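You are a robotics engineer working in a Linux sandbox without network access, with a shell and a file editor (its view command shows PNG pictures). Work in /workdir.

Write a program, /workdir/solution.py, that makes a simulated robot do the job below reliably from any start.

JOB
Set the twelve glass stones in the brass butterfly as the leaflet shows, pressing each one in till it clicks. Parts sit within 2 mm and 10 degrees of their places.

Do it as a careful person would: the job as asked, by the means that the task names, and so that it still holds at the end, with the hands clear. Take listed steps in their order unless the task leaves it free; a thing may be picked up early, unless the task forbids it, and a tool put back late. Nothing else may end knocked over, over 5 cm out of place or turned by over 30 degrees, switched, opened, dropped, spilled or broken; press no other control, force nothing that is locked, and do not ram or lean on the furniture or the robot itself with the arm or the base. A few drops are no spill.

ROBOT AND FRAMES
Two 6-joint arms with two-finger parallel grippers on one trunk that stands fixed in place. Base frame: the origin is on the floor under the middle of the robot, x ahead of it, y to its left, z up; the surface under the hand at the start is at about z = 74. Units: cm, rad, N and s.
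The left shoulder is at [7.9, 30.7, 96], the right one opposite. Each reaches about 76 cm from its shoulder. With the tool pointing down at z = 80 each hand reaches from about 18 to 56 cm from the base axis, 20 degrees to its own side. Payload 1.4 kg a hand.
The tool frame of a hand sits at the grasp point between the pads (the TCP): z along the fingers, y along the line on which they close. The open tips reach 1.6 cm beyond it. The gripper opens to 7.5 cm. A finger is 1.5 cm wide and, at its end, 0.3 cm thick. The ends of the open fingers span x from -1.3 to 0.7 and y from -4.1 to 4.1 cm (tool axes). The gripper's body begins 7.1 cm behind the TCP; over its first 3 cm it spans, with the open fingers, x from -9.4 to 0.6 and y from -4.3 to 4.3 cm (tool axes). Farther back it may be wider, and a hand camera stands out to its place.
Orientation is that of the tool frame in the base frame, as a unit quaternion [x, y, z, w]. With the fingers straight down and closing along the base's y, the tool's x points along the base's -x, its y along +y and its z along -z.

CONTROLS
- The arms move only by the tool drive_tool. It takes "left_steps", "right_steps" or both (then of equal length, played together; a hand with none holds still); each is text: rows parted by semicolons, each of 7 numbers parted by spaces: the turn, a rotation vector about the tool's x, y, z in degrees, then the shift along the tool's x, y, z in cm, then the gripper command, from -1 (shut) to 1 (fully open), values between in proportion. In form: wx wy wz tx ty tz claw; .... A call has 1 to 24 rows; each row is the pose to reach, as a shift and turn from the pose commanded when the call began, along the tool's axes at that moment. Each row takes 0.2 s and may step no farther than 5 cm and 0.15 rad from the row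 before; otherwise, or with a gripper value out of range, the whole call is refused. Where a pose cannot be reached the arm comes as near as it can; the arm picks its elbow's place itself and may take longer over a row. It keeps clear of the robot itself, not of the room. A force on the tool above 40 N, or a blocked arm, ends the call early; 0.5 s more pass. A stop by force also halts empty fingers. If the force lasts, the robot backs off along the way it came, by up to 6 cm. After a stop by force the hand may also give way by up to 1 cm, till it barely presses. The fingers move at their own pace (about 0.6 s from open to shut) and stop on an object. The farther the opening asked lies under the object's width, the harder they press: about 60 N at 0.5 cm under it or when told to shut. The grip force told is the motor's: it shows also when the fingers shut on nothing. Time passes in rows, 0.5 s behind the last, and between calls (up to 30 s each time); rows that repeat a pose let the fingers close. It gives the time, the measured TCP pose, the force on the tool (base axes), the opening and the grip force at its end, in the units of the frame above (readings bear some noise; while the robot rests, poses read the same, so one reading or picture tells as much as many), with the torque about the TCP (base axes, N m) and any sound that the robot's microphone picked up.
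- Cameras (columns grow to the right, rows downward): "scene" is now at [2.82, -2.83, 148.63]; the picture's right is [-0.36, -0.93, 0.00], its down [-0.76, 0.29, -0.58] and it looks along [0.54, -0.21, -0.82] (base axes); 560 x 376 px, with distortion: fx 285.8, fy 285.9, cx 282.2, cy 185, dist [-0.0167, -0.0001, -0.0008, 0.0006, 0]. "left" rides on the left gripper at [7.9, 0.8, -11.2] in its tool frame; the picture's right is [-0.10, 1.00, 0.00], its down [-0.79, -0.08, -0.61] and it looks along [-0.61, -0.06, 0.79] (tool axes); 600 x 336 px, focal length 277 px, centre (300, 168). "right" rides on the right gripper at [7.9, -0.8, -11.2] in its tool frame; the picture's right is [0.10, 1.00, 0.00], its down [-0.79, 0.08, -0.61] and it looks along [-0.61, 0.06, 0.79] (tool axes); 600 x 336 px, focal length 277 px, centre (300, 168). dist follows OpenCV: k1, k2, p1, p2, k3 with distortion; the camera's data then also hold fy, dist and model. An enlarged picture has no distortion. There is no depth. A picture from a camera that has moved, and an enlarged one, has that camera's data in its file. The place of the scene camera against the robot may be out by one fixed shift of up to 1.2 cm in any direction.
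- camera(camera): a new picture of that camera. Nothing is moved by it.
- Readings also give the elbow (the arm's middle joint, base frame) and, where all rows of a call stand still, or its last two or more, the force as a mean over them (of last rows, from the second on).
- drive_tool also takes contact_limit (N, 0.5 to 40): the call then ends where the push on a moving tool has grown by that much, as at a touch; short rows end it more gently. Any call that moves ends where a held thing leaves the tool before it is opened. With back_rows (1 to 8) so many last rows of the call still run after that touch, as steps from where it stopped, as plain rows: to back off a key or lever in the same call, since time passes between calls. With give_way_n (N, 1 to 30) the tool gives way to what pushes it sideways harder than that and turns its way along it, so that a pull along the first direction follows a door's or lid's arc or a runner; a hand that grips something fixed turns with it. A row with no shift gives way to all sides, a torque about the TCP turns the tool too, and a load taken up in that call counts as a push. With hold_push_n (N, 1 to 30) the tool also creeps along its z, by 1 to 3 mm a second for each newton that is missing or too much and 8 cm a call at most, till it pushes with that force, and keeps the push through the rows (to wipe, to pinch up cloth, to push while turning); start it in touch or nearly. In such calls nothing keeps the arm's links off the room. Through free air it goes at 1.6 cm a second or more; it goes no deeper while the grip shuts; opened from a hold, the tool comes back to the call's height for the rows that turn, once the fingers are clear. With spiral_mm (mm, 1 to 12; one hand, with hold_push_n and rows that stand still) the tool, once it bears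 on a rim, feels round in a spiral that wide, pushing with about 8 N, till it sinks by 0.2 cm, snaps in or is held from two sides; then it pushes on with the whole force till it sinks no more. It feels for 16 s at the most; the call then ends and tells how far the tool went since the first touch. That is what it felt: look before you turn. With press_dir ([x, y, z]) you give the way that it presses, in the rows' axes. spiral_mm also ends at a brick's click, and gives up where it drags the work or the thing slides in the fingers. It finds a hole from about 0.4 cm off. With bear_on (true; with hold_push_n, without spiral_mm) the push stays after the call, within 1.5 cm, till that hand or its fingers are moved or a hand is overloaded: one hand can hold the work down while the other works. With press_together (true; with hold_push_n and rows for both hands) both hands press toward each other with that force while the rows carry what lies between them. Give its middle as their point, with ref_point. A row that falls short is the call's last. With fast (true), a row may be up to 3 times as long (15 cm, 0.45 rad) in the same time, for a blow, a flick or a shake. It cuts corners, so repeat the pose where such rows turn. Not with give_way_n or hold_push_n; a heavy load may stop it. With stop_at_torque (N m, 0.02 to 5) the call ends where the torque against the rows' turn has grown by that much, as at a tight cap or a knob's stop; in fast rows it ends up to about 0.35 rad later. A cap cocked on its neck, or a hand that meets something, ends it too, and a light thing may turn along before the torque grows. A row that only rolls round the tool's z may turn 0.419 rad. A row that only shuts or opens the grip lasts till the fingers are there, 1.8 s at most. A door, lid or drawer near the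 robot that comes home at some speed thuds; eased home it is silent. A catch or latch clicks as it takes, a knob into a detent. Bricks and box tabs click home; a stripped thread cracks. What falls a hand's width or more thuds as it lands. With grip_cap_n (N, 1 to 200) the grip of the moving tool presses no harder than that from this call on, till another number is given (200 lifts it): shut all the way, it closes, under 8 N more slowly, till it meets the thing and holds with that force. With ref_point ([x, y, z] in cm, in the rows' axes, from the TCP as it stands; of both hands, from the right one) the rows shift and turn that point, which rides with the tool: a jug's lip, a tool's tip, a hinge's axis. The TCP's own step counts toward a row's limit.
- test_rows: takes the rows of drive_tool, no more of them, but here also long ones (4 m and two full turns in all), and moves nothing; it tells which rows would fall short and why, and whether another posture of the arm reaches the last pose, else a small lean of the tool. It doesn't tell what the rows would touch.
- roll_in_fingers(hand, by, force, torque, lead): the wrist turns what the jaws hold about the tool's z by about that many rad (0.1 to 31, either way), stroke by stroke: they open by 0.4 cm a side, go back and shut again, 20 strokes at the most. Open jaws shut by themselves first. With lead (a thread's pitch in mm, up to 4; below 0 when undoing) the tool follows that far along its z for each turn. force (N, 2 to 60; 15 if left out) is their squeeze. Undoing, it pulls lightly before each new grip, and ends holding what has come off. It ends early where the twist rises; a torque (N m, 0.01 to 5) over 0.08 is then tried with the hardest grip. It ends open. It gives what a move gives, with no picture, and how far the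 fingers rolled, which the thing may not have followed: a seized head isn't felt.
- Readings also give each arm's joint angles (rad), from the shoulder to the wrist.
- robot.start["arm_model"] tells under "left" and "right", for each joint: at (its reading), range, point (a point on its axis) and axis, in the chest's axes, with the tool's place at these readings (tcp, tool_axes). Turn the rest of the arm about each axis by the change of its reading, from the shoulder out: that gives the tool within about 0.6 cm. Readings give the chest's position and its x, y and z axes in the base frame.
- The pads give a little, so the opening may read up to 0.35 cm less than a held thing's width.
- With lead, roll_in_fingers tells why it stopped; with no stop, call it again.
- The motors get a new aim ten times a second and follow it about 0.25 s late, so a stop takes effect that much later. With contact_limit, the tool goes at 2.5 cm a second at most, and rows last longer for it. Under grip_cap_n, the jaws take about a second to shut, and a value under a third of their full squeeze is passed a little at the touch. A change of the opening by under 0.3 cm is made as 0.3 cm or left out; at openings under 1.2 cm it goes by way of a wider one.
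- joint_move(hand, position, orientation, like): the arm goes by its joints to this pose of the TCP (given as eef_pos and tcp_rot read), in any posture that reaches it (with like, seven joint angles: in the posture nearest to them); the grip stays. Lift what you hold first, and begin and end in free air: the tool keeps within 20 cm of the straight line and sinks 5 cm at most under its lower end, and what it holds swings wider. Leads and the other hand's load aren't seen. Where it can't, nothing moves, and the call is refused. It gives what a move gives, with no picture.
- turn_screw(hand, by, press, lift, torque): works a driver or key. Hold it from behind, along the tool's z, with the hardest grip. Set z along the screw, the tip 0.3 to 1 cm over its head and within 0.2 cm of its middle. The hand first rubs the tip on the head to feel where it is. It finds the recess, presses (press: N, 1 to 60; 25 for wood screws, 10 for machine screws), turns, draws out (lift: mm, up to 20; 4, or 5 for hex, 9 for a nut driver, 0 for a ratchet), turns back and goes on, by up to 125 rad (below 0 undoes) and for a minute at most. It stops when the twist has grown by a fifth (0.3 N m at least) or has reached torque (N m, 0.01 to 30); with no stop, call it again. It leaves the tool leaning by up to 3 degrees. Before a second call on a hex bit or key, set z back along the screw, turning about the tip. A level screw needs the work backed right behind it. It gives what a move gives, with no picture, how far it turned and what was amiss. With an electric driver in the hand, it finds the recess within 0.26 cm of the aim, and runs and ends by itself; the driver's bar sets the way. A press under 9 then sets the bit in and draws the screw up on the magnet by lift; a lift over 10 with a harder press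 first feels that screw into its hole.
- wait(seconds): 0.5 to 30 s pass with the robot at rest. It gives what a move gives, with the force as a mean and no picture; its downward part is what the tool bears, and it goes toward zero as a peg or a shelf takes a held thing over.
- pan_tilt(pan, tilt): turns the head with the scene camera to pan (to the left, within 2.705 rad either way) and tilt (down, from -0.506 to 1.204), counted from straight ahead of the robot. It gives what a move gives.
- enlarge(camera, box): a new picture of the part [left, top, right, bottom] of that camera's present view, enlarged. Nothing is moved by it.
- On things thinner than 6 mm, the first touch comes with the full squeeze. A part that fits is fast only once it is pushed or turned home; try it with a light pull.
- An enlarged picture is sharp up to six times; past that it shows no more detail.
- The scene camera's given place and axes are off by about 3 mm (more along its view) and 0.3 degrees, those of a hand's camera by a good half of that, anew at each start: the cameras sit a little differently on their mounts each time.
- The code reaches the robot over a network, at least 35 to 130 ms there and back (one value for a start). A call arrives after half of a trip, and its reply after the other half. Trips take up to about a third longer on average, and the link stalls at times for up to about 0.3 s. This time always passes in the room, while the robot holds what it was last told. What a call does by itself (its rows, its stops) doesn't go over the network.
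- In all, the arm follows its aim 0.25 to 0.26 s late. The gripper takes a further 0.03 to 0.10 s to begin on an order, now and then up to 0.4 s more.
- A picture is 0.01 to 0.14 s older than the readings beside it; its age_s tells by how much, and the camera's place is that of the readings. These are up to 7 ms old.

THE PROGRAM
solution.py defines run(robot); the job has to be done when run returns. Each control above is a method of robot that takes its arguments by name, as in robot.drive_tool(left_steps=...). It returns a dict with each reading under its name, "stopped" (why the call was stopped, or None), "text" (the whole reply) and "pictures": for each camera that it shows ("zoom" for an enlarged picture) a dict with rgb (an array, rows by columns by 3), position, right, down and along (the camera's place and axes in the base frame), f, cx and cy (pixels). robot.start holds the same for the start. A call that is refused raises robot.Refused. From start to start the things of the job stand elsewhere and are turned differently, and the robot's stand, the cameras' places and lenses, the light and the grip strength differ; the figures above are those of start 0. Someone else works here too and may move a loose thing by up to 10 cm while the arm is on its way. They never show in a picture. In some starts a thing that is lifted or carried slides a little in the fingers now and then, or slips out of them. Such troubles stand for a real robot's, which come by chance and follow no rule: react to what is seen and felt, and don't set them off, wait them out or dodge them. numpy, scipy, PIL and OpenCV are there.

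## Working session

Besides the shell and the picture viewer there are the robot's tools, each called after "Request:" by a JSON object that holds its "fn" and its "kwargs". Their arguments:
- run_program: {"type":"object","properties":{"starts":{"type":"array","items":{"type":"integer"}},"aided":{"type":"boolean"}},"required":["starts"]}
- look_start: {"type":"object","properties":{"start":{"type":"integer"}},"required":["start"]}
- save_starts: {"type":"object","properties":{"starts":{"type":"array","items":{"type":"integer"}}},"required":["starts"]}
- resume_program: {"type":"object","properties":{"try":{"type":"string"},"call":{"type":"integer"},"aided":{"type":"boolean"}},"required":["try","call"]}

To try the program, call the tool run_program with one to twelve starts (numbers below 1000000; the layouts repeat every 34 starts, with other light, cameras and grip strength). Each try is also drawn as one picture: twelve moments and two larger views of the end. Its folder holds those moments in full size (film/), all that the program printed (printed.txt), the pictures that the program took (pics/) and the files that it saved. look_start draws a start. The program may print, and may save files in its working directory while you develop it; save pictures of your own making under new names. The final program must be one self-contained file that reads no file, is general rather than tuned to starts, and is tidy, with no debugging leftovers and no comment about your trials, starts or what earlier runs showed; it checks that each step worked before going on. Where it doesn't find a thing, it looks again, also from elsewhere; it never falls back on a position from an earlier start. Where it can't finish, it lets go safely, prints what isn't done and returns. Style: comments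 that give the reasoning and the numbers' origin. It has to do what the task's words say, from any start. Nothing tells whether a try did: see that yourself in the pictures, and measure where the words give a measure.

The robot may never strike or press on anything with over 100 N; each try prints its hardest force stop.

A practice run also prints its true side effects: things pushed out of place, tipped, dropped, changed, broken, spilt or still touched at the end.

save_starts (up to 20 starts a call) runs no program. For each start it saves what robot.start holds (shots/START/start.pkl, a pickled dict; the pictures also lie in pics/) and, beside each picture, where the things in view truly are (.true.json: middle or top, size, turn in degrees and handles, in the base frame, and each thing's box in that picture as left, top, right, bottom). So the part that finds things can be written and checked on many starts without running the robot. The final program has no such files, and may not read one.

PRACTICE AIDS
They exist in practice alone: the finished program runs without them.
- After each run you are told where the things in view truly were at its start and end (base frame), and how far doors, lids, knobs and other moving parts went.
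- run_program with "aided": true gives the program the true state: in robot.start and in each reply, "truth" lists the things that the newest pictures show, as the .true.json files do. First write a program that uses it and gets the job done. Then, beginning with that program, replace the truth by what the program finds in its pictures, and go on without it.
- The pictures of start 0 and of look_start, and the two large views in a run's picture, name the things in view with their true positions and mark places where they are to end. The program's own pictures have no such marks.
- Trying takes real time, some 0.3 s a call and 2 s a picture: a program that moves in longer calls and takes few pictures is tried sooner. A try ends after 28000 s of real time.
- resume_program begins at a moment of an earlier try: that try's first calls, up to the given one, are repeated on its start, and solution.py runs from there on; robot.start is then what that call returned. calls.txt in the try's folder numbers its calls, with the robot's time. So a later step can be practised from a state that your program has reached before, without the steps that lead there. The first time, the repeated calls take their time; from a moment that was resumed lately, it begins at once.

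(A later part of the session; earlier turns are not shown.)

```bash
cd /workdir && cat src/60_job.py | head -330
```

```text
# ---------------------------------------------------------------- taking and putting down stones

GIRDLE = Z * .56          # the middle of a stone's upright sides
LEANS = np.arange(-36, 53, 4) * DEG   # beyond these the gripper's body or its camera meets the table
PLAY = 1.1                # how much wider than a stone the fingers are opened
SURE = .17                # misreadings of a stone get a certainty of up to 0.13, true ones mostly 0.2 to 0.5


def grip_pose(lean, height):
    """The tool closing along y, its pads centred over the origin and their lowest point at this height."""
    R = hand_turn(0, lean)
    middle = np.array([np.interp(lean / DEG, [-35, -20, 0, 45], [-.9, -.55, .05, .6]), 0, TIP[2]])
    lowest = min((R @ TIP)[2], (R @ (TIP - 1.2 * X))[2])
    return Pose(R, [-(R @ middle)[0], 0, height - lowest])


def tilt_of(R):
    return np.arccos(np.clip(R[2, 2], -1, 1)) / DEG


def unrest(shape, R):
    """The work left when a stone is let go like this: none upright, one turn on its side, two on its crown.

    Up to about 40 degrees its weight lies over its foot, so that it drops upright.
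    """
    height = -((shape.corners - MIDDLE) @ R[2]).min()
    return np.interp(tilt_of(R), [0, 15, 28, 45, 90, 102, 125, 180], [0, .3, 2, 8, 10, 12, 18, 20]) + 2 * height


class Hands(Bench):
    def __init__(self, robot):
        super().__init__(robot)
        self.load = None                # (arm, stone, its pose in the tool's frame) while one is held
        self.reserved = np.zeros(CELLS.shape[:2], np.uint8)   # ground on which nothing may be put down
        self.chosen, self.failures = None, []   # the tool pose being tried, and those that led to trouble

    def distance(self, arm, point):
        return norm((point - arm.base)[:2])

    def bearing(self, arm, point):
        return np.arctan2(point[1] - arm.base[1], point[0] - arm.base[0])

    def arm_for(self, point):
        """The right arm, unless the point is well out for it and nearer to the left."""
        right, left = self.arms
        return right if self.distance(right, point) < max(56, self.distance(left, point) + 2) else left

    def first_allowed(self, arm, options):
        """Of options (cost, tool pose, ...) the cheapest that the robot agrees to go to."""
        def cost(option):
            return option[0] + 2 * sum(norm(option[1].p - old.p) < 2.5 and angle(option[1], old) < .5
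                                       for old in self.failures)

        for option in sorted((option for option in options if option[0] < np.inf), key=cost)[:40]:
            if self.can_go(arm, option[1]):
                self.chosen = option[1]
                return option
        return None

    # -- looking at a stone

    def hover(self, arm, stone, views):
        """Bring the camera to 16 cm from the stone, on another side than in views; False if there is no way."""
        relief, fingers, options = self.relief(stone), hand_points(5, 5), []
        for turn, lean, height in itertools.product(np.arange(-105, 106, 15) * DEG, LEANS[::2], (3.5, 6)):
            R = hand_turn(self.bearing(arm, stone.middle) + turn, lean)
            pose = Pose(R, stone.middle + Z * height - R @ (TIP + Z - X))
            sameness = sum(ramp(norm(pose(arm.camera.p) - view.pose.p), 12, 0) for view in views)
            options.append((arm.effort(pose) + relief.cost(pose.moved(-Z), fingers) + height / 3 + 5 * sameness, pose))
        option = self.first_allowed(arm, options)
        if option:
            self.go(arm, option[1], 5)
        return option is not None

    def identify(self, stone, view):
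        """The certainty and pose of a loose stone; one that is already set must not pass for it."""
        certainty, pose = stone.shape.identify(view, stone.middle, 1.5)
        return -1 if any(norm(pose.p - self.seat(bezel)) < 1 for bezel in self.done) else certainty, pose

    def study(self, arm, stone):
        """The stone's pose, from up to four sides if the first leave doubt; None if this arm gets no view."""
        views, best = [], (-1, None)
        while best[0] < SURE and len(views) < 4 and self.hover(arm, stone, views):
            views.append(arm.look(stone.middle, 3.2))
            best = max(best, self.identify(stone, views[-1]), key=lambda reading: reading[0])
            if best[0] < (-.2, -.05, 0, .03)[len(views) - 1]:
                self.misses.append(stone.middle)
                raise Trouble(f'the {stone.shape.kind} stone is not where it was seen')
        return best[1]

    def see_held(self, arm, shape, held, view, benefit):
        """The stone's pose in the fingers and its score; it differs from held only for so much benefit."""
        view = copy.copy(view)
        view.pose = arm.mount @ arm.camera
        shown = np.abs(held(shape.points)[:, 1]) < arm.width / 2 - .08   # the pads hide the rest
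        fits = [shape.fit(view, held, (), None, shown)]
        fits.append(shape.fit(view, held, (.3, .2, .12, .08, .06, .06), firm(.05, .3), shown))
        # Between the pads it can have slid along them and turned about the line on which they close.
        chance, slid = np.random.default_rng(0), []
        for _ in range(40):
            pose = held.turned(Y * chance.normal(0, .22), held(MIDDLE)).moved(chance.normal(0, [.25, .02, .25]))
            slid.append(shape.fit(view, pose, (.25, .15, .1, .07, .06), firm([.04, .1, .04], [.3, .05, .3]), shown))
        ranks = [fits[0][1] + benefit, fits[1][1]] + [score - .2 for _, score in slid]
        return (fits + slid)[np.argmax(ranks)]

    # -- planning

    def seating(self, arm, shape, held, places, relief):
        """The cost of setting a stone that is held like this, and the best of its places on the butterfly."""
        width = shape.width(held.R[1])
        fingers, best = hand_points(width, width + PLAY), (np.inf, None)
        if held.inv(fingers)[:, 2].min() < RIM + .08:   # the fingers would land on the rim first
            return best
        for place in places:
            pose = self.fly @ place @ held.inv
            cost = 1.5 * arm.effort(pose)
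            if cost < best[0]:
                best = min(best, (cost + relief.cost(pose.moved(.15 * Z), fingers), place), key=lambda way: way[0])
        return best

    def places(self, bezel):
        """All poses that a stone may have in this bezel."""
        kind, seat = BEZELS[bezel]
        return [twin.moved(seat) for twin in self.shapes[kind].twins]

    def grasps(self, arm, stone, pose, bezel):
        """All ways to take the stone, as (cost, tool pose, opening), counting the work that each leaves."""
        shape, relief = stone.shape, self.relief(stone)
        error = relief.error(pose(np.r_[shape.points, shape.corners]))
        tilt, leaves, options = tilt_of(pose.R), {}, []
        axes = [(side, 0) for side in shape.sides] + [(Z, 1), (-Z, 1)]
        if len(shape.plan) < 16:   # an angular stone may offer only its corners, which hold less well
            axes += [(corner, 3) for corner in unit(lifted(shape.plan, 0))]
        for axis, penalty in axes:
            closing = pose.R @ axis
            if abs(closing[2]) > np.sin(32 * DEG):
                continue
            # The fingers close level and turn the stone's faces square to them.
            level = unit(closing * [1, 1, 0])
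            squared = pose.turned(np.cross(closing, level) * 1.03, pose(GIRDLE))
            up = Z if 55 < tilt < 125 or axis[2] else squared.R[:, 2] * np.sign(squared.R[2, 2])
            up = unit(up - (up @ level) * level)
            frame = Pose(np.stack([np.cross(level, up), level, up], 1), pose(MIDDLE if axis[2] else GIRDLE))
            width = shape.width(axis)
            opening = max(width, 2 * np.abs((pose(shape.corners) - frame.p) @ level).max()) + PLAY
            fingers = hand_points(width, opening)
            penalty += 25 * closing[2] ** 2 + (shape.kind == 'purple') * (width > 2) + (shape.kind == 'black') * (width > 2) * .5
            slant = np.arcsin(frame.R[2, 0])
            # An upright stone is taken high enough to clear the rim; others are taken round their middle.
            for lean, shallow in itertools.product(LEANS, (0, .17)):
                tool = frame @ grip_pose(lean - slant, shallow - .35 * (tilt > 55))
                cost = penalty + 6 * shallow + arm.effort(tool)
                if cost < np.inf:
                    cost += relief.cost(tool.moved(-error * Z), fingers)
                if cost < np.inf:
                    held = tool.inv @ squared
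                    key = tuple(np.round(np.r_[held.R[:, 2], held(MIDDLE), width], 2))
                    if key not in leaves:
                        leaves[key] = 4 + 2 * stone.moves + min(unrest(shape, hand_turn(0, other) @ held.R)
                                                                + 1.5 * (other - 15 * DEG) ** 2 for other in LEANS)
                        if bezel is not None:
                            leaves[key] = min(leaves[key], self.seating(arm, shape, held, self.places(bezel), relief)[0])
                    options.append((cost + leaves[key], tool, opening, held))
        return options

    def resting_places(self, arm, stone, then):
        """Free spots on the table or the board, within easy reach of this arm and of the arm then."""
        taken = paint(self.reserved.copy(), self.outline(self.fly), 1)
        for other in self.loose:
            if other is not stone:
                paint(taken, other.middle[:2] + polygon(16, 1, 1) * other.shape.radius, 1)
        spots = []
        for ground, height in ((self.chart.table & ~self.chart.board, 0), (self.chart.board, BOARD)):
            room = cv2.distanceTransform(np.pad(ground & ~taken, 1), cv2.DIST_L2, 5)[1:-1, 1:-1] / FINE
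            grid = np.s_[::2 * FINE, ::2 * FINE]
            for place, free in zip(CELLS[grid][room[grid] > 2.5], room[grid][room[grid] > 2.5]):
                spot = np.r_[place, self.level + height]
                cost = (abs(self.distance(arm, spot) - 40) / 6 + max(0, self.distance(then, spot) - 48) / 2
                        + max(0, 32 - spot[0]) / 4 + max(0, 5 - free) + norm(spot - arm.pose.p) / 30)
                spots.append((cost, spot))
        chosen = []
        for cost, spot in sorted(spots, key=lambda spot: spot[0]):
            if len(chosen) < 12 and all(norm(spot - other) > 3.5 for _, other in chosen):
                chosen.append((cost, spot))
        return chosen

    # -- acting

    def pick(self, arm, stone, bezel):
        """Take the stone; False if this arm has no way to."""
        shape = stone.shape
        self.take_up(arm)
        pose = self.study(arm, stone)
        if pose is None:
            return False
        for _ in range(3):
            stone.middle = pose(MIDDLE)
            option = self.first_allowed(arm, self.grasps(arm, stone, pose, bezel))
            if not option:
                return False
            cost, tool, opening, held = option
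            note('  grasp cost %.1f lean %.0f q' % (cost, -np.arcsin(tool.R[2, 0]) / DEG), arm.solve(tool)[0], 'width %.1f' % shape.width(held.R[1]))
            # A second look from just above the grasp leaves little to the arm's errors.
            rise = pose(shape.corners)[:, 2].max() + .8 - tool([TIP, TIP - 1.2 * X])[:, 2].min()
            above = arm.off_body(tool.moved(Z * rise))
            self.go(arm, above, opening)
            arm.settle(above, within=(.3, .15, .3), tries=2)
            view = arm.look(stone.middle, 3.2)
            again, score = shape.refit(view, pose)
            note('  again', again(MIDDLE) - pose(MIDDLE), 'tilt %.0f score %.2f colour %.2f' % (tilt_of(again.R), score, shape.colour(view, again)))
            if score > .6 and angle(again, pose) < 12 * DEG:
                break
            # Either the stone has been moved, or this view is a poor one: seen flat, a facet mirrors the table.
            certainty, fresh = self.identify(stone, view)
            if certainty < SURE:
                if score < .4 and shape.colour(view, again) < .25:
                    raise Trouble(f'the {shape.kind} stone is no longer where it was seen')
                again = again if score > .4 and angle(again, pose) < 12 * DEG else pose
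                break
            again = min((fresh @ twin for twin in shape.twins), key=lambda twin: angle(twin, pose))
            if angle(again, pose) < 12 * DEG:
                break
            pose = fresh
        else:
            raise Trouble(f'the views of the {shape.kind} stone disagree')
        tool = tool.turned(Z * rotvec(again.R @ pose.R.T)[2] * (len(shape.twins) < 16), pose(GIRDLE))
        # Distance comes only from apparent size, so along the line of sight the two views have equal say.
        shift, ray = again(GIRDLE) - pose(GIRDLE), unit(pose(GIRDLE) - view.pose.p)
        tool = tool.moved(shift - (shift @ ray) * ray / 2 + stone.low * Z)
        arm.line(tool, .4)
        arm.settle(arm.off_body(tool))
        held = arm.pose.inv @ tool @ held
        held.p[1] -= held(MIDDLE)[1]
        arm.grip(0)
        note('  width %.2f' % arm.width, arm.pose(TIP) - tool(TIP))
        # The pads give, so the opening reads up to 0.35 cm less than the stone's width.
        if not -.45 < arm.width - shape.width(held.R[1]) < .2:
            raise Trouble(f'the fingers did not take the {shape.kind} stone squarely')
        self.load, stone.taken = (arm, stone, held), tool
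        arm.line(arm.pose.moved(Z * 2.5))
        self.check_load(arm.look((arm.pose @ held)(MIDDLE), 3), -1)
        stone.low = np.clip(stone.low + .8 * tool.R[2] @ (self.load[2](MIDDLE) - held(MIDDLE)), -.2, .4)
        return True

    def check_load(self, view, benefit):
        arm, stone, held = self.load
        if arm.width < 1:
            raise Trouble(f'the {stone.shape.kind} stone has slipped out')
        seen, score = self.see_held(arm, stone.shape, held, view, benefit)
        note('  held', rel(held, seen), 'score %.2f' % score)
        if score > .4:
            self.load = arm, stone, seen

    def put_down(self, then=None):
        """Put the held stone on a free spot, as nearly upright as the hand can lean."""
        arm, stone, held = self.load
        shape, relief, fingers = stone.shape, self.relief(stone), hand_points(arm.width, arm.width + PLAY)
        leans = sorted(LEANS, key=lambda lean: unrest(shape, hand_turn(0, lean) @ held.R) + 1.5 * (lean - 15 * DEG) ** 2)
        for lean in leans:
            upright = tilt_of(hand_turn(0, lean) @ held.R) < 35
            options = []
            for cost, spot in self.resting_places(arm, stone, then if upright and then else arm):
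                for turn in np.arange(-90, 91, 30) * DEG:
                    R = hand_turn(self.bearing(arm, spot) + turn, lean)
                    lowest = min((held(shape.corners) @ R[2]).min(), (fingers @ R[2]).min() - .1)
                    tool = Pose(R, spot - R @ held(MIDDLE) * [1, 1, 0] - lowest * Z)
                    # A stone that needs another turn needs room for the hand to lean both ways.
                    later = [] if upright else [Pose(rot(Z * (self.bearing(arm, spot) + turn)), spot) @ grip_pose(other, .4)
                                                for other in LEANS[[1, -2]]]
                    options.append((cost + arm.effort(tool) + relief.cost(tool.moved(.2 * Z), fingers)
                                    + sum(min(5, arm.effort(pose) + relief.cost(pose, fingers)) for pose in later), tool))
            option = self.first_allowed(arm, options)
            if option:
                break
        tool = option[1] if option else stone.taken
        note('  put down at', (tool @ held)(MIDDLE), 'lean %.0f tilt %.0f cost %.1f' % (lean / DEG, tilt_of(tool.R @ held.R), option[0] if option else -1))
        self.go(arm, tool.moved(Z * 1.2))
        # 3 N bend the joints by about 0.8 cm, more than the doubt about the ground's height.
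        arm.follow([arm.pushing(tool.moved(Z * up), -force * Z, held(MIDDLE))
                    for up, force in ((.9, 0), (.6, 0), (.3, 0), (0, 0), (0, 1), (0, 2), (0, 2.5), (0, 2.5))])
        stone.middle, stone.moves = (arm.pose @ held)(MIDDLE), stone.moves + 1
        self.release(arm)

    def release(self, arm):
        self.load = None
        arm.ease_to(arm.q)
        arm.grip(arm.width + PLAY)
        arm.line(arm.pose.moved(Z * 3), .8)

    def move(self, stone, bezel=None):
        """Take the stone and set it in the bezel if this grip allows it; else put it down in a better way."""
        setter = self.arm_for(stone.middle if bezel is None else self.seat(bezel))
        first = setter if self.distance(setter, stone.middle) < 57 else self.arm_for(stone.middle)
        for arm in sorted(self.arms, key=lambda arm: arm is not first):
            if self.distance(arm, stone.middle) < 71 and self.pick(arm, stone, bezel):
                if bezel is None or not self.insert(bezel):
                    self.put_down(setter)
                return
        raise Trouble(f'neither hand can get at the {stone.shape.kind} stone')


# ---------------------------------------------------------------- the job

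class Job(Hands):
    def __init__(self, robot):
        super().__init__(robot)
        self.stale, self.troubles = True, 0   # whether the table has to be looked at afresh, and how often so far
        self.home, self.drags = None, 0   # where the butterfly lay before it was first drawn nearer

    def sight(self, arm, bezel, views):
        """The butterfly's pose as the arm, standing where it does, has to take it."""
        seat = BEZELS[bezel][1]
        fly, support = self.see_butterfly(views, seat)
        note('  sight', int(support), fly(seat) - self.fly(seat), (rotvec(fly.R @ self.fly.R.T) / DEG).round(1))
        if support < 100:
            raise Trouble('the butterfly is not where it was seen')
        self.fly = Pose(rot(Z * rotvec(fly.R)[2]), np.r_[fly.p[:2], self.fly.p[2]])
        return fly

    def insert(self, bezel):
        """Set the held stone and press it till it clicks; False, with the stone still held, if that fails."""
        arm, stone, _ = self.load
        shape, places = stone.shape, self.places(bezel)
        for attempt in range(5):
            cost, place = self.seating(arm, shape, self.load[2], places, self.relief(stone))
            if cost > 7 + 2 * stone.moves:
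                note('  no seating', cost)
                return False
```

```bash
cd /workdir && cat src/60_job.py | tail -n +331
```

```text
            places, above = [place], (self.fly @ place).moved(Z * 1.2) @ self.load[2].inv
            if attempt:
                arm.line(above, .5)
            else:
                note('  seating cost %.1f lean %.0f q' % (cost, -np.arcsin(above.R[2, 0]) / DEG), arm.solve(above)[0])
                self.go(arm, above)
            views = [arm.look(), arm.look(self.seat(bezel) + Z, 4)]
            self.check_load(views[1], .25)
            seat, held = self.sight(arm, bezel, views) @ place, self.load[2]
            arm.clicked = False
            try:
                self.work_in(bezel, seat)
                self.press(arm, seat @ held.inv, held.p, stone.attempts)
            finally:
                # Whatever else happens, a stone that has clicked must not be lifted again.
                if arm.clicked:
                    self.done.add(bezel)
                    self.loose.remove(stone)
                    self.load = None
            note('  attempt', attempt, 'clicked', arm.clicked)
            if arm.clicked:
                self.release(arm)
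                return True
        return False

    def work_in(self, bezel, seat):
        """Bring the stone into its bezel as one does by hand: one corner first, against the wall, then flat.

        The bezel leaves 0.05 cm of play and the arm errs by up to 0.15. Tilted by 0.2 rad and held back by
        0.25 cm, the corner surely lands inside; the forces are low enough not to drag the butterfly far.
        """
        arm, stone, held = self.load
        shape, relief = stone.shape, self.relief(stone)
        normals = side_normals(shape.plan)
        outward = unit(normals + np.roll(normals, 1, 0))
        slope, drift = .15 if shape.kind == 'black' else .2, 0 * Z   # the long stone rises enough with less

        def at(tilt, back, up):
            tilted = seat.turned(np.cross(Z, way) * slope * tilt, seat(corner))
            return tilted.moved(Z * up - way * doubt * back + drift * tilt) @ held.inv

        # Drawing the stone towards the shoulder works best; other ways are for want of room, or after failures.
        for turn in np.roll([180, 160, 270, 0, 90], -stone.attempts) * DEG:
            k = np.argmax(lifted(outward, 0) @ seat.R.T @ rot(Z * (arm.q[0] + turn)) @ X)
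            way, corner = seat.R @ np.r_[outward[k], 0], np.r_[shape.plan[k], 0]
            # The flatter the camera's view, the greater the doubt along it.
            doubt = .25 + .2 * ramp(abs(way @ (seat @ held.inv @ arm.camera).R[:, 2]), .75, .95)
            if arm.effort(at(1, 1, .4)) + relief.cost(at(1, 1, .6), hand_points(arm.width, arm.width)) < 6:
                break
        else:
            slope = 0
        note('   lead %.0f slope %.2f doubt %.2f' % ((np.arctan2(way[1], way[0]) - arm.q[0]) / DEG % 360, slope, doubt))
        # Tilting moves the wrist by 4 cm, over which the arm's error can change by 1 cm: hence another sight.
        arm.line(at(1, 1, 1.1), .4)
        drift = self.sight(arm, bezel, [arm.look(), arm.look(seat.p, 4)])(BEZELS[bezel][1]) - seat.p
        note('   drift', drift)
        arm.line(at(1, 1, RIM + .15), .3)
        arm.settle(at(1, 1, RIM + .15), held(corner), (.12, .06, .12), 4)
        # 1.5 N against each of the corner's walls overcome the stone's and the wrist's friction.
        push = way * (2 if stone.attempts else 1.5) / (outward[k] @ normals[k])
        path = [(at(1, 1, up), 0 * Z) for up in (RIM + .1, RIM, RIM - .1)]
        path += [(at(1, 1, .15), -force * Z) for force in (.7, 1.4)]
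        path += [(at(1, 1 - share, .15), share * push - 1.5 * Z) for share in (.3, .6, 1)]
        path += [(at(1, 0, .15), rot(Z * turn * DEG) @ push - 1.5 * Z) for turn in (30, 60, 30, -30, -60, -30, 0)]
        path += [(at(1 - share, 0, .15 * (1 - share)), (1 - share / 3) * push - 1.5 * (1 + share) * Z)
                 for share in (.2, .4, .6, .8, 1, 1)]
        path += [(at(0, 0, 0), -3 * Z)] * 2
        arm.follow([arm.pushing(pose, force, held.p) for pose, force in path])
        stone.attempts += 1
        note('   worked', arm.pose(held.p) - seat.p)
        if (arm.pose(held.p) - seat.p)[2] > 1.05:   # on the rim it would stand 0.3 cm high, on a stone 1.4
            raise Trouble(f'something lies in the bezel of the {shape.kind} stone')

    def press(self, arm, tool, point, attempts):
        """Press ever harder till the stone clicks: push fits take up to 25 N, and the robot stops at 40.

        A stone that withstands 22 N most likely sits on the rim, so more is used only after two fresh starts.
        """
        for force in (10, 16, 22, 27, 31)[:3 + (attempts - 1) // 2]:
            if not arm.clicked and norm(arm.reply[arm.side + '_force']) < 32:
                aim = arm.pushing(tool, -force * Z, point)
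                arm.ease_to(aim + arm.SLACK * np.tanh((aim - arm.q) / .02))
                note('   press', force, arm.clicked, arm.reply[arm.side + '_force'], arm.pose(point) - tool(point))
        arm.ease_to(arm.q)

    def set_stone(self, bezel):
        """One step towards a stone in this bezel; True once it is there."""
        if bezel in self.done or not self.bring_near():
            return bezel in self.done
        kind, seat = BEZELS[bezel][0], self.seat(bezel)
        if not any(stone.shape.kind == kind for stone in self.loose):
            self.search(kind)
        stone = min((stone for stone in self.loose if stone.shape.kind == kind), default=None,
                    key=lambda stone: norm(stone.middle - seat) - 100 * stone.moves)
        if not stone:
            self.misses.clear()
            raise Trouble(f'no {kind} stone is to be seen')
        # Other stones must leave room for the fingers, and more room if that was not enough.
        for other in self.loose:
            if other is not stone and norm((other.middle - seat)[:2]) < (
                    other.shape.radius + stone.shape.radius + 1.8 + 2 * max(0, stone.moves - 1)):
                note(' clearing', other.shape.kind)
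                self.move(other)
                return False
        self.move(stone, bezel)
        return bezel in self.done

    # -- moving the butterfly

    def span(self, fly):
        """How far the farthest empty bezel lies from the arm that is nearer to it."""
        seats = fly([seat for bezel, (_, seat) in enumerate(BEZELS) if bezel not in self.done])
        return np.min([norm((seats - arm.base)[:, :2]) for arm in self.arms], 0).max()

    def sweep(self, target):
        swept = np.zeros_like(self.reserved)
        for share in np.linspace(0, 1, 8):
            paint(swept, self.outline(between(self.fly, target, share)), 1)
        return swept

    def in_the_way(self, target):
        new = self.sweep(target) & ~cv2.dilate(self.sweep(self.fly), disc(.4))
        room = cv2.distanceTransform(1 - new, cv2.DIST_L2, 5) / FINE
        return [stone for stone in self.loose if read_chart(room, stone.middle) < stone.shape.radius + .6]

    def bring_near(self):
        """Draw a far butterfly nearer: beyond 60 cm the hand has to lean by over 30 degrees to get there.

        True if it may stay where it is. The more often this has been tried, the more it takes to try again.
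        """
        enough = 60.5 + 1.5 * self.drags
        if self.span(self.fly) < enough:
            return True
        blocked = cv2.dilate(self.chart.board | self.chart.things | 1 - self.chart.top, disc(.8))
        options = [(self.span(self.fly), self.fly)]
        for x, y, turn in itertools.product(np.arange(-14, 1), np.arange(-12, 13), (-15, 0, 15)):
            target = self.fly.turned(Z * turn * DEG, self.fly.p).moved([x, y, 0])
            cost = max(56, self.span(target)) + .15 * np.hypot(x, y) + .02 * abs(turn)
            if cost < options[0][0] and not any(read_chart(blocked, self.outline(between(self.fly, target, share))).any()
                                                for share in (1, .7, .4)):
                options.append((cost, target))
        options = sorted(options, key=lambda option: option[0])[:60]
        cost, target = min(options, key=lambda option: option[0] + .3 * len(self.in_the_way(option[1])))
        note('span %.1f -> %.1f' % (self.span(self.fly), self.span(target)), target.p - self.fly.p, 'turn %.0f' % (rotvec(target.R @ self.fly.R.T)[2] / DEG), [s.shape.kind for s in self.in_the_way(target)])
        if self.span(self.fly) < self.span(target) + 2:
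            return True
        self.reserved, self.drags = self.sweep(target), self.drags + 1
        try:
            for stone in self.in_the_way(target):
                self.move(stone)
        finally:
            self.reserved[:] = 0
        self.home = self.home or self.fly
        self.drag(target)
        return False

    def put_back(self):
        """A butterfly that was drawn nearer ends where it lay, well within the 5 cm and 30 degrees allowed."""
        note('off home', self.home and self.fly.p - self.home.p)
        if self.home is None or (norm(self.fly.p - self.home.p) < 3.5 and angle(self.fly, self.home) < 20 * DEG):
            return True
        self.drag(self.home)
        return False

    def drag(self, target):
        """Slide the butterfly to target, holding it by the outer walls of a bezel."""
        relief, options = self.relief(), []
        for arm, (bezel, (kind, seat)) in itertools.product(self.arms, enumerate(BEZELS)):
            for side, lean in itertools.product(self.shapes[kind].sides, np.array([10, 20, 30]) * DEG):
                grip = Pose(np.stack([np.cross(side, Z), side, Z], 1), seat) @ grip_pose(lean, 0)
                width = self.shapes[kind].width(side) + 2 * (GAP + WALL)
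                # A wide bezel near the middle holds the butterfly best against turning.
                cost = (arm.effort(self.fly @ grip) + arm.effort(target @ grip) + norm(seat) / 10 - width / 3
                        + 2 * (kind == 'purple') + (arm is not self.arms[0]))
                if cost < np.inf:
                    cost += relief.cost((self.fly @ grip).moved(.2 * Z), hand_points(width + .8, width + PLAY)) / 2
                options.append((cost, arm, bezel, grip, width))
        cost, arm, bezel, grip, width = min(options, key=lambda option: option[0])
        note(' drag by', BEZELS[bezel][0], arm.side, 'cost %.1f' % cost)
        if cost == np.inf:
            raise Trouble('no bezel can be taken hold of')
        self.take_up(arm)
        self.go(arm, (self.fly @ grip).moved(2.2 * Z), width + PLAY)
        tool = self.sight(arm, bezel, [arm.look(), arm.look(self.seat(bezel), 4)]) @ grip
        arm.line(tool.moved(.5 * Z), .4)
        arm.settle(tool.moved(.5 * Z))
        arm.follow([arm.pushing(tool.moved(Z * up), -force * Z, TIP) for up, force in ((.3, 0), (.1, 0), (0, 1), (0, 2), (0, 2))])
        arm.grip(width - .5)
        note('  width %.2f of %.2f' % (arm.width, width))
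        if abs(arm.width - width) < .35:
            goal = (target @ grip).moved(Z * (tool.p[2] - (target @ grip).p[2]))
            count = int(max(norm(goal.p - tool.p) / .3, angle(goal, tool) / .02)) + 2
            force = -1.5 * Z
            arm.follow([arm.pushing(between(tool, goal, share), force, TIP) for share in np.linspace(0, 1, count)])
            # The soft joints trail by 0.7 cm a newton, and the brass takes some 5 N to slide.
            for _ in range(5):
                lag = (goal.p - arm.pose.p) * [1, 1, 0]
                note('  lag', lag, force)
                if norm(lag) > .8:
                    force = force + unit(lag) * min(1.5, norm(lag))
                    arm.ease_to(arm.pushing(goal, force, TIP))
        self.release(arm)
        self.survey()

    # -- the whole

    def let_go(self):
        """After trouble: put down what is held, and lift the hands off whatever they touch."""
        if self.load and self.load[0].width > 1:
            self.put_down()
        self.load = None
        for arm in self.arms:
            if arm.pose.p[2] < self.level + 5:
                self.release(arm)

    def persist(self, step, patience):
        """Repeat step till it says that it is done, looking afresh after each of so many troubles."""
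        troubles = 0
        for _ in range(patience + 10):   # ten are for stones that are turned over or moved out of the way
            try:
                self.chosen = None
                if self.stale:
                    self.let_go()
                    self.survey()
                    self.stale = False
                if step():
                    return True
            except (Trouble, self.robot.Refused) as trouble:
                print(f'Looking afresh: {trouble}.')
                self.stale, troubles, self.troubles = True, troubles + 1, self.troubles + 1
                self.failures += [self.chosen] if self.chosen else []
                if troubles == patience:
                    break
                if troubles == 4:   # so many in a row may lie with what the arms have learnt
                    for arm in self.arms:
                        arm.calibrated = False
        return False

    def review(self):
        """Clear the hands away and look over the table; False if the butterfly cannot be seen."""
        self.stale = True
        return self.persist(lambda: True, 3)

    def run(self):
        if not self.review():
            print('Not done: the butterfly was not found, so no stone is set.')
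            return
        for _ in range(2):   # the second round is for what the look after the first finds amiss
            for bezel in range(len(BEZELS)):
                note('== bezel', bezel, BEZELS[bezel][0])
                if bezel not in self.done and self.troubles < 40:   # beyond that, going on only risks harm
                    self.persist(functools.partial(self.set_stone, bezel), 8)
            if not self.review() or len(self.done) == len(BEZELS):
                break
        if not self.persist(self.put_back, 4):
            print('Not done: the butterfly is not back in its place.')
            self.review()
        missing = [kind for bezel, (kind, _) in enumerate(BEZELS) if bezel not in self.done]
        print(f'Not done: stones not set: {", ".join(missing)}.' if missing else 'All twelve stones are set.')
```

```bash
cd /workdir && cat src/50_bench.py src/36_chart.py src/35_fingers.py
```

```text
# ---------------------------------------------------------------- the bench: what is where, and safe moves

class Stone:
    """A loose stone and about where its middle is."""

    def __init__(self, shape, middle):
        self.shape, self.middle = shape, middle
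        self.moves = self.attempts = 0   # how often it has been put down, and tried in a bezel
        self.taken = None                # the tool's pose where it was last picked up
        # How much too low it is seen. Black mirrors the ground at its edges, so it looks smaller and farther.
        self.low = .12 * (shape.kind == 'black')


class Bench:
    """Places are kept as the scene camera sees them; each arm learns to go by those."""

    def __init__(self, robot):
        self.robot, self.butterfly = robot, Butterfly()
        self.shapes = {kind: Shape(kind) for kind in PLANS}
        self.arms = [Arm(robot, 'right'), Arm(robot, 'left')]
        self.level, self.lens, self.fly, self.chart = 74., None, None, None
        self.loose, self.done = [], set()
        self.misses = []   # places where the hand camera did not find the stone that was seen there

    def outline(self, fly):
        return fly(lifted(self.butterfly.outline, 0))

    def seat(self, bezel):
        return self.fly(BEZELS[bezel][1])

    # -- the scene camera

    def look(self, point=None, half=None):
        box = zoom_box(self.lens, self.lens.pose, point, half)
        return View(self.robot.enlarge(camera='scene', box=box)['pictures']['zoom'])

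    def find_butterfly(self, view):
        """The pose of the largest butterfly-shaped patch of brass in the view, or None."""
        grid = np.stack(np.meshgrid(np.arange(15, 90, .5), np.arange(-60, 50, .5), [self.level]), -1)[:, :, 0]
        brass = ramp(brassness(view.sample(view.project(grid))), .35, .55)
        guesses = []
        for yaw in np.arange(0, 360, 5) * DEG:
            shape = np.zeros((71, 71), np.float32)
            cv2.fillPoly(shape, [np.int32(self.butterfly.outline @ rot(Z * yaw)[:2, :2].T * 2 + 35.5)], 1)
            template = (2 * shape - cv2.dilate(shape, np.ones((7, 7)))) / shape.sum()
            _, best, _, (column, row) = cv2.minMaxLoc(cv2.matchTemplate(brass, template, cv2.TM_CCORR))
            guesses.append((best, Pose(rot(Z * yaw), grid[row + 35, column + 35] + Z * PLATE)))
        best, pose = max(guesses, key=lambda guess: guess[0])
        # Its apparent size gives the table's height the first time; after that the height is kept.
        doubt = firm([.003, .003, .1], [1.5, 1.5, .001 if self.chart else 1.5])
        pose, support, _ = self.butterfly.fit([self.look(pose.p, 13)], pose, (1.2, .8, .5, .3, .2, .15, .15), doubt)
        note('butterfly', round(best, 2), int(support), pose.p, rotvec(pose.R)[2] / DEG)
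        return Pose(rot(Z * rotvec(pose.R)[2]), pose.p) if best > .45 and support > 80 else None

    def survey(self):
        """With the arms out of the way, find the butterfly, the free ground and the loose stones."""
        for arm in self.arms:
            self.park(arm)
        # The first way of the head takes in the table between the arms; the others are for a second look.
        for pan, tilt in ((-.22, 1), (.25, .9), (-.6, .9)):
            if self.lens is None:
                self.robot.pan_tilt(pan=pan, tilt=tilt)
                self.lens = View(self.robot.camera(camera='scene')['pictures']['scene'])
            whole = self.look()
            fly = self.find_butterfly(whole)
            if fly:
                break
            self.lens = None
        else:
            raise Trouble('the butterfly is not to be seen')
        self.fly, self.level = fly, fly.p[2] - PLATE
        views = [whole] + [self.look(np.array([x, y, self.level]), 12) for x in (26, 43, 61) for y in (-38, -10, 18)]
        self.chart, self.loose = Chart(views, self.level, self.outline(fly)), []
        if self.done:
            view = self.look(fly.p, 13)
            self.done = {bezel for bezel in self.done if not self.is_empty(bezel, view)}
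        self.gather(self.chart.blobs(views), self.look, sure=.6)

    def is_empty(self, bezel, view):
        """Whether brass shows where the top of this bezel's stone should be."""
        kind, seat = BEZELS[bezel]
        points = self.fly(lifted(PLANS[kind] * .5, 1) + seat)
        brass = np.median(brassness(view.sample(view.project(points)[None])))
        note('  bezel', bezel, 'brass %.2f' % brass) if brass > .3 else None
        return brass > .5

    def lacking(self, kind):
        return (sum(other == kind and bezel not in self.done for bezel, (other, _) in enumerate(BEZELS))
                > sum(stone.shape.kind == kind for stone in self.loose))

    def gather(self, blobs, look, sure):
        """Take the best blobs for the stones not yet found; those under sure must stand a close look."""
        for strength, kind, place in blobs:
            middle, shape = np.r_[place, self.level + 1], self.shapes[kind]
            known = [stone.middle for stone in self.loose] + [self.seat(bezel) for bezel in self.done]
            mirage = sum(norm(place - other[:2]) < 1.5 for other in self.misses) > 1
            if self.lacking(kind) and not mirage and all(norm(place - other[:2]) > 1.2 for other in known):
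                # In these coarser pictures stones score 0.56 or more, and other spots hardly ever over 0.5.
                if strength > sure or shape.find(look(middle, 3), middle, .8)[1] > .54:
                    self.loose.append(Stone(shape, middle))
                    note('  stone', kind, place, round(strength, 2))

    def search(self, kind):
        """Look for a missing stone with the hand cameras, first along the strip that the robot's front hides."""
        for x in (27, 42):
            for arm in self.arms:
                for y in (-42, -24, -6):
                    goal = Pose(hand_turn(arm.sign * 80 * DEG, 0), [x, y * arm.sign, self.level + 15])
                    if arm.effort(goal) < np.inf:
                        self.take_up(arm)
                        self.go(arm, goal, 7.5)
                        views = [arm.look()]
                        self.gather(Chart(views, self.level, self.outline(self.fly)).blobs(views), arm.look, sure=1)
                        if not self.lacking(kind):
                            return

    # -- the hand cameras

    def see_butterfly(self, views, pivot=np.zeros(3), rough=False):
        """The butterfly as this posture of the arm has it, and the support for that."""
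        reaches, doubt, spread = (.7, .45, .28, .2, .12, .08), firm([.01, .01, .05], .5), 1
        if rough:
            reaches, doubt, spread = (2, 1.5, 1, .7, .5, .28, .2, .12, .1), firm(.07, 1.5), 2
        fits = [self.butterfly.fit(views, self.fly.moved(spread * shift), reaches, doubt, pivot)[:2]
                for shift in (0 * X, X, -X, Y, -Y)]
        return max(fits, key=lambda fit: fit[1])

    def calibrate(self, arm):
        """Learn the errors of the arm's joints from views of the butterfly, and its camera's from the fingers."""
        sights, views = [], []
        toward = self.fly.p - arm.base
        bearing, out = np.arctan2(toward[1], toward[0]), unit(toward * [1, 1, 0])
        for turn, lean, back, height in ((0, 20, 8, 16), (-45, 25, 4, 10), (0, 35, 16, 11), (45, 25, 4, 10), (0, 5, 7, 9)):
            # With the elbow nearly straight the readings err by up to 1.6 cm more than in the working range,
            # so a far butterfly is looked at from farther back, leaning more.
            for less in range(40):
                goal = Pose(hand_turn(bearing + turn * DEG, min(lean + less, 45) * DEG))
                goal.p = self.fly.p - out * (back + less) + Z * height - goal.R[:, 2] * [5, 5, 0]
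                q, margin = arm.solve(goal)
                if margin > .2 and q[2] > 1.1 or (goal.p - arm.base) @ out < 25:
                    break
            goal.p[2] += max(0, 4 - self.relief().room(goal(np.r_[HAND_BODY, hand_points(0, 7.5)])))
            self.go(arm, goal, 7.5)
            view = arm.look()
            seen, support = self.see_butterfly([view], rough=True)
            view.pose = arm.camera
            views.append(view)
            if support > 120:
                sights.append((arm.q, self.fly @ seen.inv @ arm.pose @ arm.mount))
            arm.mount = see_fingers(views, arm.width).inv

            def misses(x):
                arm.offsets, arm.shift = x[:6], x[6:]
                pairs = [(arm.tool(q) @ arm.mount, true) for q, true in sights]
                return np.concatenate([np.r_[rotvec(a.R @ b.R.T) / .003, (a.p - b.p) / .15] for a, b in pairs]
                                      + [x[:6] / [.012, .012, .012, .04, .04, .04], x[6:] / .7])

            best = least_squares(misses, np.r_[arm.offsets, arm.shift], loss='soft_l1')
            arm.offsets, arm.shift = best.x[:6], best.x[6:]
        note('calibrated', arm.side, len(sights), (best.x[:6] / DEG).round(1), best.x[6:], arm.mount.p, np.abs(best.fun[:-9]).max().round(1) if sights else '')
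        # A sight that disagrees by ten times the usual scatter means that the butterfly was moved meanwhile.
        if len(sights) < 4 or np.abs(best.fun[:-9]).max() > 10:
            arm.offsets, arm.shift = np.zeros(6), np.zeros(3)
            raise Trouble('the hand camera does not find the butterfly where it was')
        arm.calibrated = True

    # -- moving

    def relief(self, without=None):
        things = self.chart.heights.copy()
        for stone in self.loose:
            paint(things, stone.middle[:2] + polygon(16, 1, 1) * (stone.shape.radius + .2), 0)
        ground = paint(np.float32(self.chart.board) * BOARD, self.outline(self.fly), PLATE)
        for bezel, (kind, seat) in enumerate(BEZELS):
            paint(ground, self.fly(lifted(grown(PLANS[kind], GAP + WALL), 0) + seat), PLATE + RIM)
            paint(ground, self.fly(lifted(grown(PLANS[kind], -.1), 0) + seat), PLATE + TALL * (bezel in self.done))
        heights = ground
        for stone in self.loose:
            if stone is not without:
                top = read_chart(ground, stone.middle) + TALL + .5
                ring = stone.middle[:2] + polygon(16, 1, 1) * stone.shape.radius
                heights = np.maximum(heights, paint(np.zeros_like(heights), ring, float(top)))
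        return Relief(heights + self.level, things + self.level)

    def passage(self, arm, goal):
        """The lowest height at which the arm can swing to goal, so that a stone that slips has not far to fall."""
        if not self.chart:
            return self.level + 18
        relief, points = self.relief(), np.r_[HAND_BODY, hand_points(0, 5), [TIP + .8 * Z]]
        margin = 1.3 if arm.calibrated else 4
        for height in self.level + np.arange(4, 22, 1.):
            if all(relief.room(arm.tool(q)(points)) > margin for q in arm.route(goal, height)):
                break
        return height

    def can_go(self, arm, goal):
        path = arm.route(goal, self.passage(arm, goal))
        descent = [arm.off_body(between(arm.tool(path[-1]), goal, share)) for share in (.25, .5, .75, 1)]
        return arm.allows(path + [arm.solve(pose)[0] for pose in descent])

    def go(self, arm, goal, opening=None):
        arm.parked = False
        arm.travel(goal, self.passage(arm, goal), opening)

    def park(self, arm):
        """Put the arm out to its side, where it neither hides the table nor meets the other arm."""
        if not arm.parked:
            self.go(arm, Pose(hand_turn(-1.1 * arm.sign, 0), [18, -55 * arm.sign, 98]))
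            arm.parked = True

    def take_up(self, arm):
        """Make this the arm that works."""
        for other in self.arms:
            if other is not arm:
                self.park(other)
        if not arm.calibrated:
            if arm.parked:   # the other arm's errors may have crept into the butterfly's place
                self.fly = self.find_butterfly(self.look()) or self.fly
            self.calibrate(arm)


# ---------------------------------------------------------------- seeing the table as a whole

FINE = 6   # cells a cm; the smallest stone is then 8 cells wide
# The chart covers what the hands can reach on the table before the robot.
CORNER = np.array([12, -58])
CELLS = CORNER + np.stack(np.meshgrid(np.arange(70 * FINE), np.arange(104 * FINE), indexing='ij'), -1) / FINE
BOARD, BOARD_DEPTH = .8, 11.5   # the bead board's thickness, and its flat top from front to back


def disc(radius):
    side = 2 * int(radius * FINE) + 1
    return cv2.getStructuringElement(cv2.MORPH_ELLIPSE, (side, side))


def paint(chart, outline, value):
    cv2.fillPoly(chart, [np.int32((outline[:, 1::-1] - CORNER[::-1]) * FINE * 16)], value, cv2.LINE_8, 4)
    return chart


def read_chart(chart, points):
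    index = np.clip(np.int32((points[..., :2] - CORNER) * FINE + .5), 0, np.array(chart.shape[:2]) - 1)
    return chart[index[..., 0], index[..., 1]]


def from_above(views, height):
    """The level at this height, each cell taken from the view that shows it best; black where none does."""
    points = np.dstack([CELLS, np.full(CELLS.shape[:2], height)])
    rgb, best = np.zeros(points.shape, np.float32), np.zeros(points.shape[:2])
    for view in views:
        pixels = view.project(points)
        fineness = view.scale(points) * view.holds(pixels, 5)
        better = fineness > best
        rgb[better], best[better] = view.sample(pixels)[better], fineness[better]
    return rgb


class Chart:
    """The table from above: masks of its top, the bare part, the bead board and the other things."""

    def __init__(self, views, level, outline):
        self.level = level
        wings = paint(np.zeros(CELLS.shape[:2], np.uint8), outline, 1)
        rgb = from_above(views, level + BOARD / 2)
        self.find_surfaces(rgb, wings)
        self.brass = cv2.erode(wings, disc(.7))
        self.bare = self.table | self.board | cv2.dilate(wings, disc(.5))
        # The table's top runs from its near edge to the back of the chart.
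        self.top = paint(np.zeros_like(wings), cv2.convexHull(np.float32(np.r_[CELLS[self.bare > 0], CELLS[-1]]))[:, 0], 1)
        # Whatever is thicker than a stone with its shadow is another thing, and so is all that hangs on it.
        rest = cv2.morphologyEx(cv2.erode(self.top, disc(1)) & ~self.bare, cv2.MORPH_OPEN, disc(.35))
        labels = cv2.connectedComponents(rest)[1]
        self.things = np.uint8(np.isin(labels, labels[cv2.erode(rest, disc(2.2)) > 0]))
        # Up to 2 cm of a thing's border are only its shadow: as grey as the table, but darker.
        tint = np.log((rgb + 1) / self.grey)
        shade, ground = np.uint8((np.ptp(tint, axis=-1) < .15) & (np.abs(tint[..., 1] + .4) < .5)), self.table
        for _ in range(2 * FINE):
            ground = ground | cv2.dilate(ground, disc(1 / FINE)) & shade
        solid = cv2.morphologyEx(self.things & ~ground, cv2.MORPH_CLOSE, disc(.35))
        # From outside in, a thing is a tray's or box's edge (2 cm high), then as tall as the candles
        # (7.4 cm). Only the leaflets, which reach to the back, stand taller.
        inside = cv2.distanceTransform(cv2.morphologyEx(solid, cv2.MORPH_OPEN, disc(1.5)), cv2.DIST_L2, 5) / FINE
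        self.heights = np.float32(np.interp(inside, [0, .2, 1.3, 1.6], [0, 2, 2, 8]))
        self.heights[(inside > 0) & np.isin(labels, labels[-2 * FINE])] = 30

    def find_surfaces(self, rgb, wings):
        """Table and board are even patches between edges.

        The table is the largest patch that is nearly grey, with others of its colour; paper is brighter,
        and the board is both brighter and yellower.
        """
        smooth = cv2.GaussianBlur(contrast(cv2.medianBlur(rgb, 5)), (0, 0), 1)
        edge = np.sqrt(sum(dot(g, g) for g in (cv2.Sobel(smooth, -1, *axes) / 8 for axes in ((1, 0), (0, 1)))))
        even = cv2.morphologyEx(np.uint8((edge < .03) & (rgb.max(-1) > 70)), cv2.MORPH_OPEN, disc(.5))
        _, labels, stats, _ = cv2.connectedComponentsWithStats(even, connectivity=4)
        patches = [(labels == i, np.median(rgb[labels == i], 0)) for i in np.argsort(-stats[1:, -1]) + 1
                   if stats[i, -1] > 2 * FINE ** 2]
        self.grey = next((colour for _, colour in patches if colour.min() > .75 * colour.max()), np.full(3, 150.))
        table, scraps, board = np.zeros((3, *even.shape), np.uint8)
        for mask, colour in patches:
            red, green, blue = np.log(colour / self.grey)
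            area = mask.sum() / FINE ** 2
            if abs(red - blue) < .08 and abs(green - blue) < .06 and -.3 < green < .1:
                (table if area > 200 else scraps)[mask] = 1
            elif .13 < red - blue < .45 and .08 < green - blue < .3 and red > 0 and area > 150:
                # The robot's own front may hide the board's near part, so it is drawn from its far side.
                a, b = sorted(cv2.boxPoints(cv2.minAreaRect(np.float32(CELLS[mask]))), key=lambda p: p[0])[2:]
                depth = unit(a - b)[::-1] * [1, -1] * np.sign(b[1] - a[1]) * (BOARD_DEPTH - .5)
                paint(board, np.array([a, b, b + depth, a + depth]), 1)
        # Scraps count only where the board or the butterfly can have cut them off.
        table |= scraps & (cv2.dilate(board, disc(6)) | cv2.dilate(wings, disc(2)))
        self.table, self.board = cv2.dilate(table, disc(.35)), cv2.dilate(board, disc(.35))

    def blobs(self, views):
        """Places that stand out like a stone, as (strength from 0 to 1, kind, place), the strongest first."""
        rgb = from_above(views, self.level + 1) * self.grey.mean() / self.grey
        weight = self.table + np.float32(1e-3)
        ground = cv2.GaussianBlur(np.float32(rgb.min(-1)) * weight, (0, 0), 4 * FINE) / cv2.GaussianBlur(weight, (0, 0), 4 * FINE)
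        # A stone has bare ground round it, unlike its picture in the leaflet or a figure on the tray.
        room = cv2.filter2D(np.float32(self.bare), -1, disc(4) / disc(4).sum()) > .25
        trust = np.where(self.things, .5, 1) * room * cv2.dilate(self.top, disc(1))
        found = []
        for kind, plan in PLANS.items():
            like = np.float32(likeness(kind, rgb, self.grey.mean()))
            if kind == 'white':
                # On the table only its brightness tells it from the ground; on brass its lack of colour does.
                like *= np.maximum(ramp(rgb.min(-1) / np.maximum(ground, 1), 1.05, 1.25), self.brass)
            core, radius = disc(.7 * norm(plan).mean() ** .5), norm(plan).max()
            ring = disc(radius + .7 + 4 / FINE) - np.pad(disc(radius + .7), 4)
            strength = cv2.filter2D(like, -1, core / core.sum()) - 2 * cv2.filter2D(like, -1, ring / ring.sum())
            strength = cv2.GaussianBlur(strength, (0, 0), .25 * FINE)
            peaks = (strength * trust > .2) & (strength == cv2.dilate(strength, disc(1.3)))
            found += [(value, kind, place) for value, place in zip((strength * trust)[peaks], CELLS[peaks])]
        # One place holds one stone. Pale colours and highlights also look white, so white yields to them.
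        kept = []
        for blob in sorted(found, key=lambda blob: -blob[0] * (.5 if blob[1] == 'white' else 1)):
            if all(norm(blob[2] - other[2]) > 1.3 for other in kept):
                kept.append(blob)
        return sorted(kept, key=lambda blob: -blob[0])


def hand_points(closed, opening):
    """Points on the fingers, wherever they are between these widths, and on the rest of the hand."""
    fingers = []
    for back in (0, .4, .8, 1.3, 2, 3, 4.2, 5.6, 7.1):
        for x in np.linspace(TIP[0], -.55 - 1.02 * back, 3 + int(back)):
            fingers += [(x, side * y / 2, TIP[2] - back) for side in (-1, 1)
                        for y in (closed, opening, opening + .6 + .3 * back)]
    return np.array(fingers)


# The gripper's body as the robot's data give it, with the wrist behind it, and the camera as a ball.
# Leaning the hand till it touches the table shows 1 cm more on the body's far side and 1.8 cm round the lens.
HAND_BODY = np.array([(x, y, z) for x in np.linspace(-10.4, .6, 5) for y in np.linspace(-4.3, 4.3, 5)
                      for z in (-7.1, -10.1, -14, -19)]
                     + [np.array([7.9, 0, -11.2]) + 1.8 * np.array([np.cos(t) * r, 2 * y, np.sin(t) * r])
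                        for t in np.arange(0, 6.2, np.pi / 6) for y, r in ((-.7, .85), (0, 1), (.7, .85))])


class Relief:
    """Heights over the chart: as seen, widened for the doubt about where things stand, and only the sure ones."""

    def __init__(self, known, guessed):
        self.exact = np.maximum(known, guessed)
        self.near, self.wide = cv2.dilate(self.exact, disc(.55)), cv2.dilate(self.exact, disc(1.4))
        self.sure = np.maximum(known, cv2.erode(guessed, disc(1)))

    def cost(self, pose, fingers):
        """What it costs to have the hand here: nothing with room to spare, infinity if it would touch."""
        fingers, body = pose(fingers), pose(HAND_BODY)
        sure, tight, roomy = (fingers[:, 2] - read_chart(chart, fingers) for chart in (self.sure, self.exact, self.near))
        above = self.room(body)
        if sure.min() < .1 or above < .3:
            return np.inf
        return (2 * ramp(roomy.min(), .15, -.1) + ramp(tight.min(), .2, .1) + 3 * np.sum(tight < .1) ** .5
                + ramp(above, 1.5, .3))

    def room(self, points):
        return (points[:, 2] - read_chart(self.wide, points)).min()

    def error(self, points):
        """How much too high the points of a resting stone must have been measured."""
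        most, least = ((points[:, 2] - read_chart(chart, points)).min()
                       for chart in (cv2.erode(self.sure, disc(.55)), self.near))
        return np.clip(np.clip(0, least, most), -1, 1)


# ---------------------------------------------------------------- seeing the fingers

TIP = np.array([.65, 0, 1.6])   # the corner of the finger's end on the camera's side (tool frame)


def see_fingers(views, width):
    """The tool's true pose in the frame of these hand views, from the dark outline of the fingertips."""
    points, tangents, outward = [], [], []
    for side in (-1, 1):
        back = np.linspace([TIP[0], width / 2 + .31, 1.2], [TIP[0], width / 2 + .66, -1.1], 12)
        end = np.linspace([TIP[0], width / 2 + .06, 1.39], [TIP[0], width / 2 + .18, 1.39], 6)
        for line, out in ((back, side * Y), (end, Z)):
            points += list(line * [1, side, 1])
            tangents += [unit(line[1] - line[0]) * [1, side, 1]] * len(line)
            outward += [out] * len(line)
    pose = Pose()
    for reach in (.5, .4, .3, .15, .1):
        scans = [Scan(view, pose, *map(np.array, (points, tangents, outward)), reach) for view in views]
        for scan in scans:
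            light = scan.colours.mean(-1)
            step = Scan.rise(light)
            scan.choose(step, ramp(step / (light[:, :-4] + 20), .1, .6))
        pose = align(scans, pose, Pose(), firm(.001, .25), TIP)
    return pose
```

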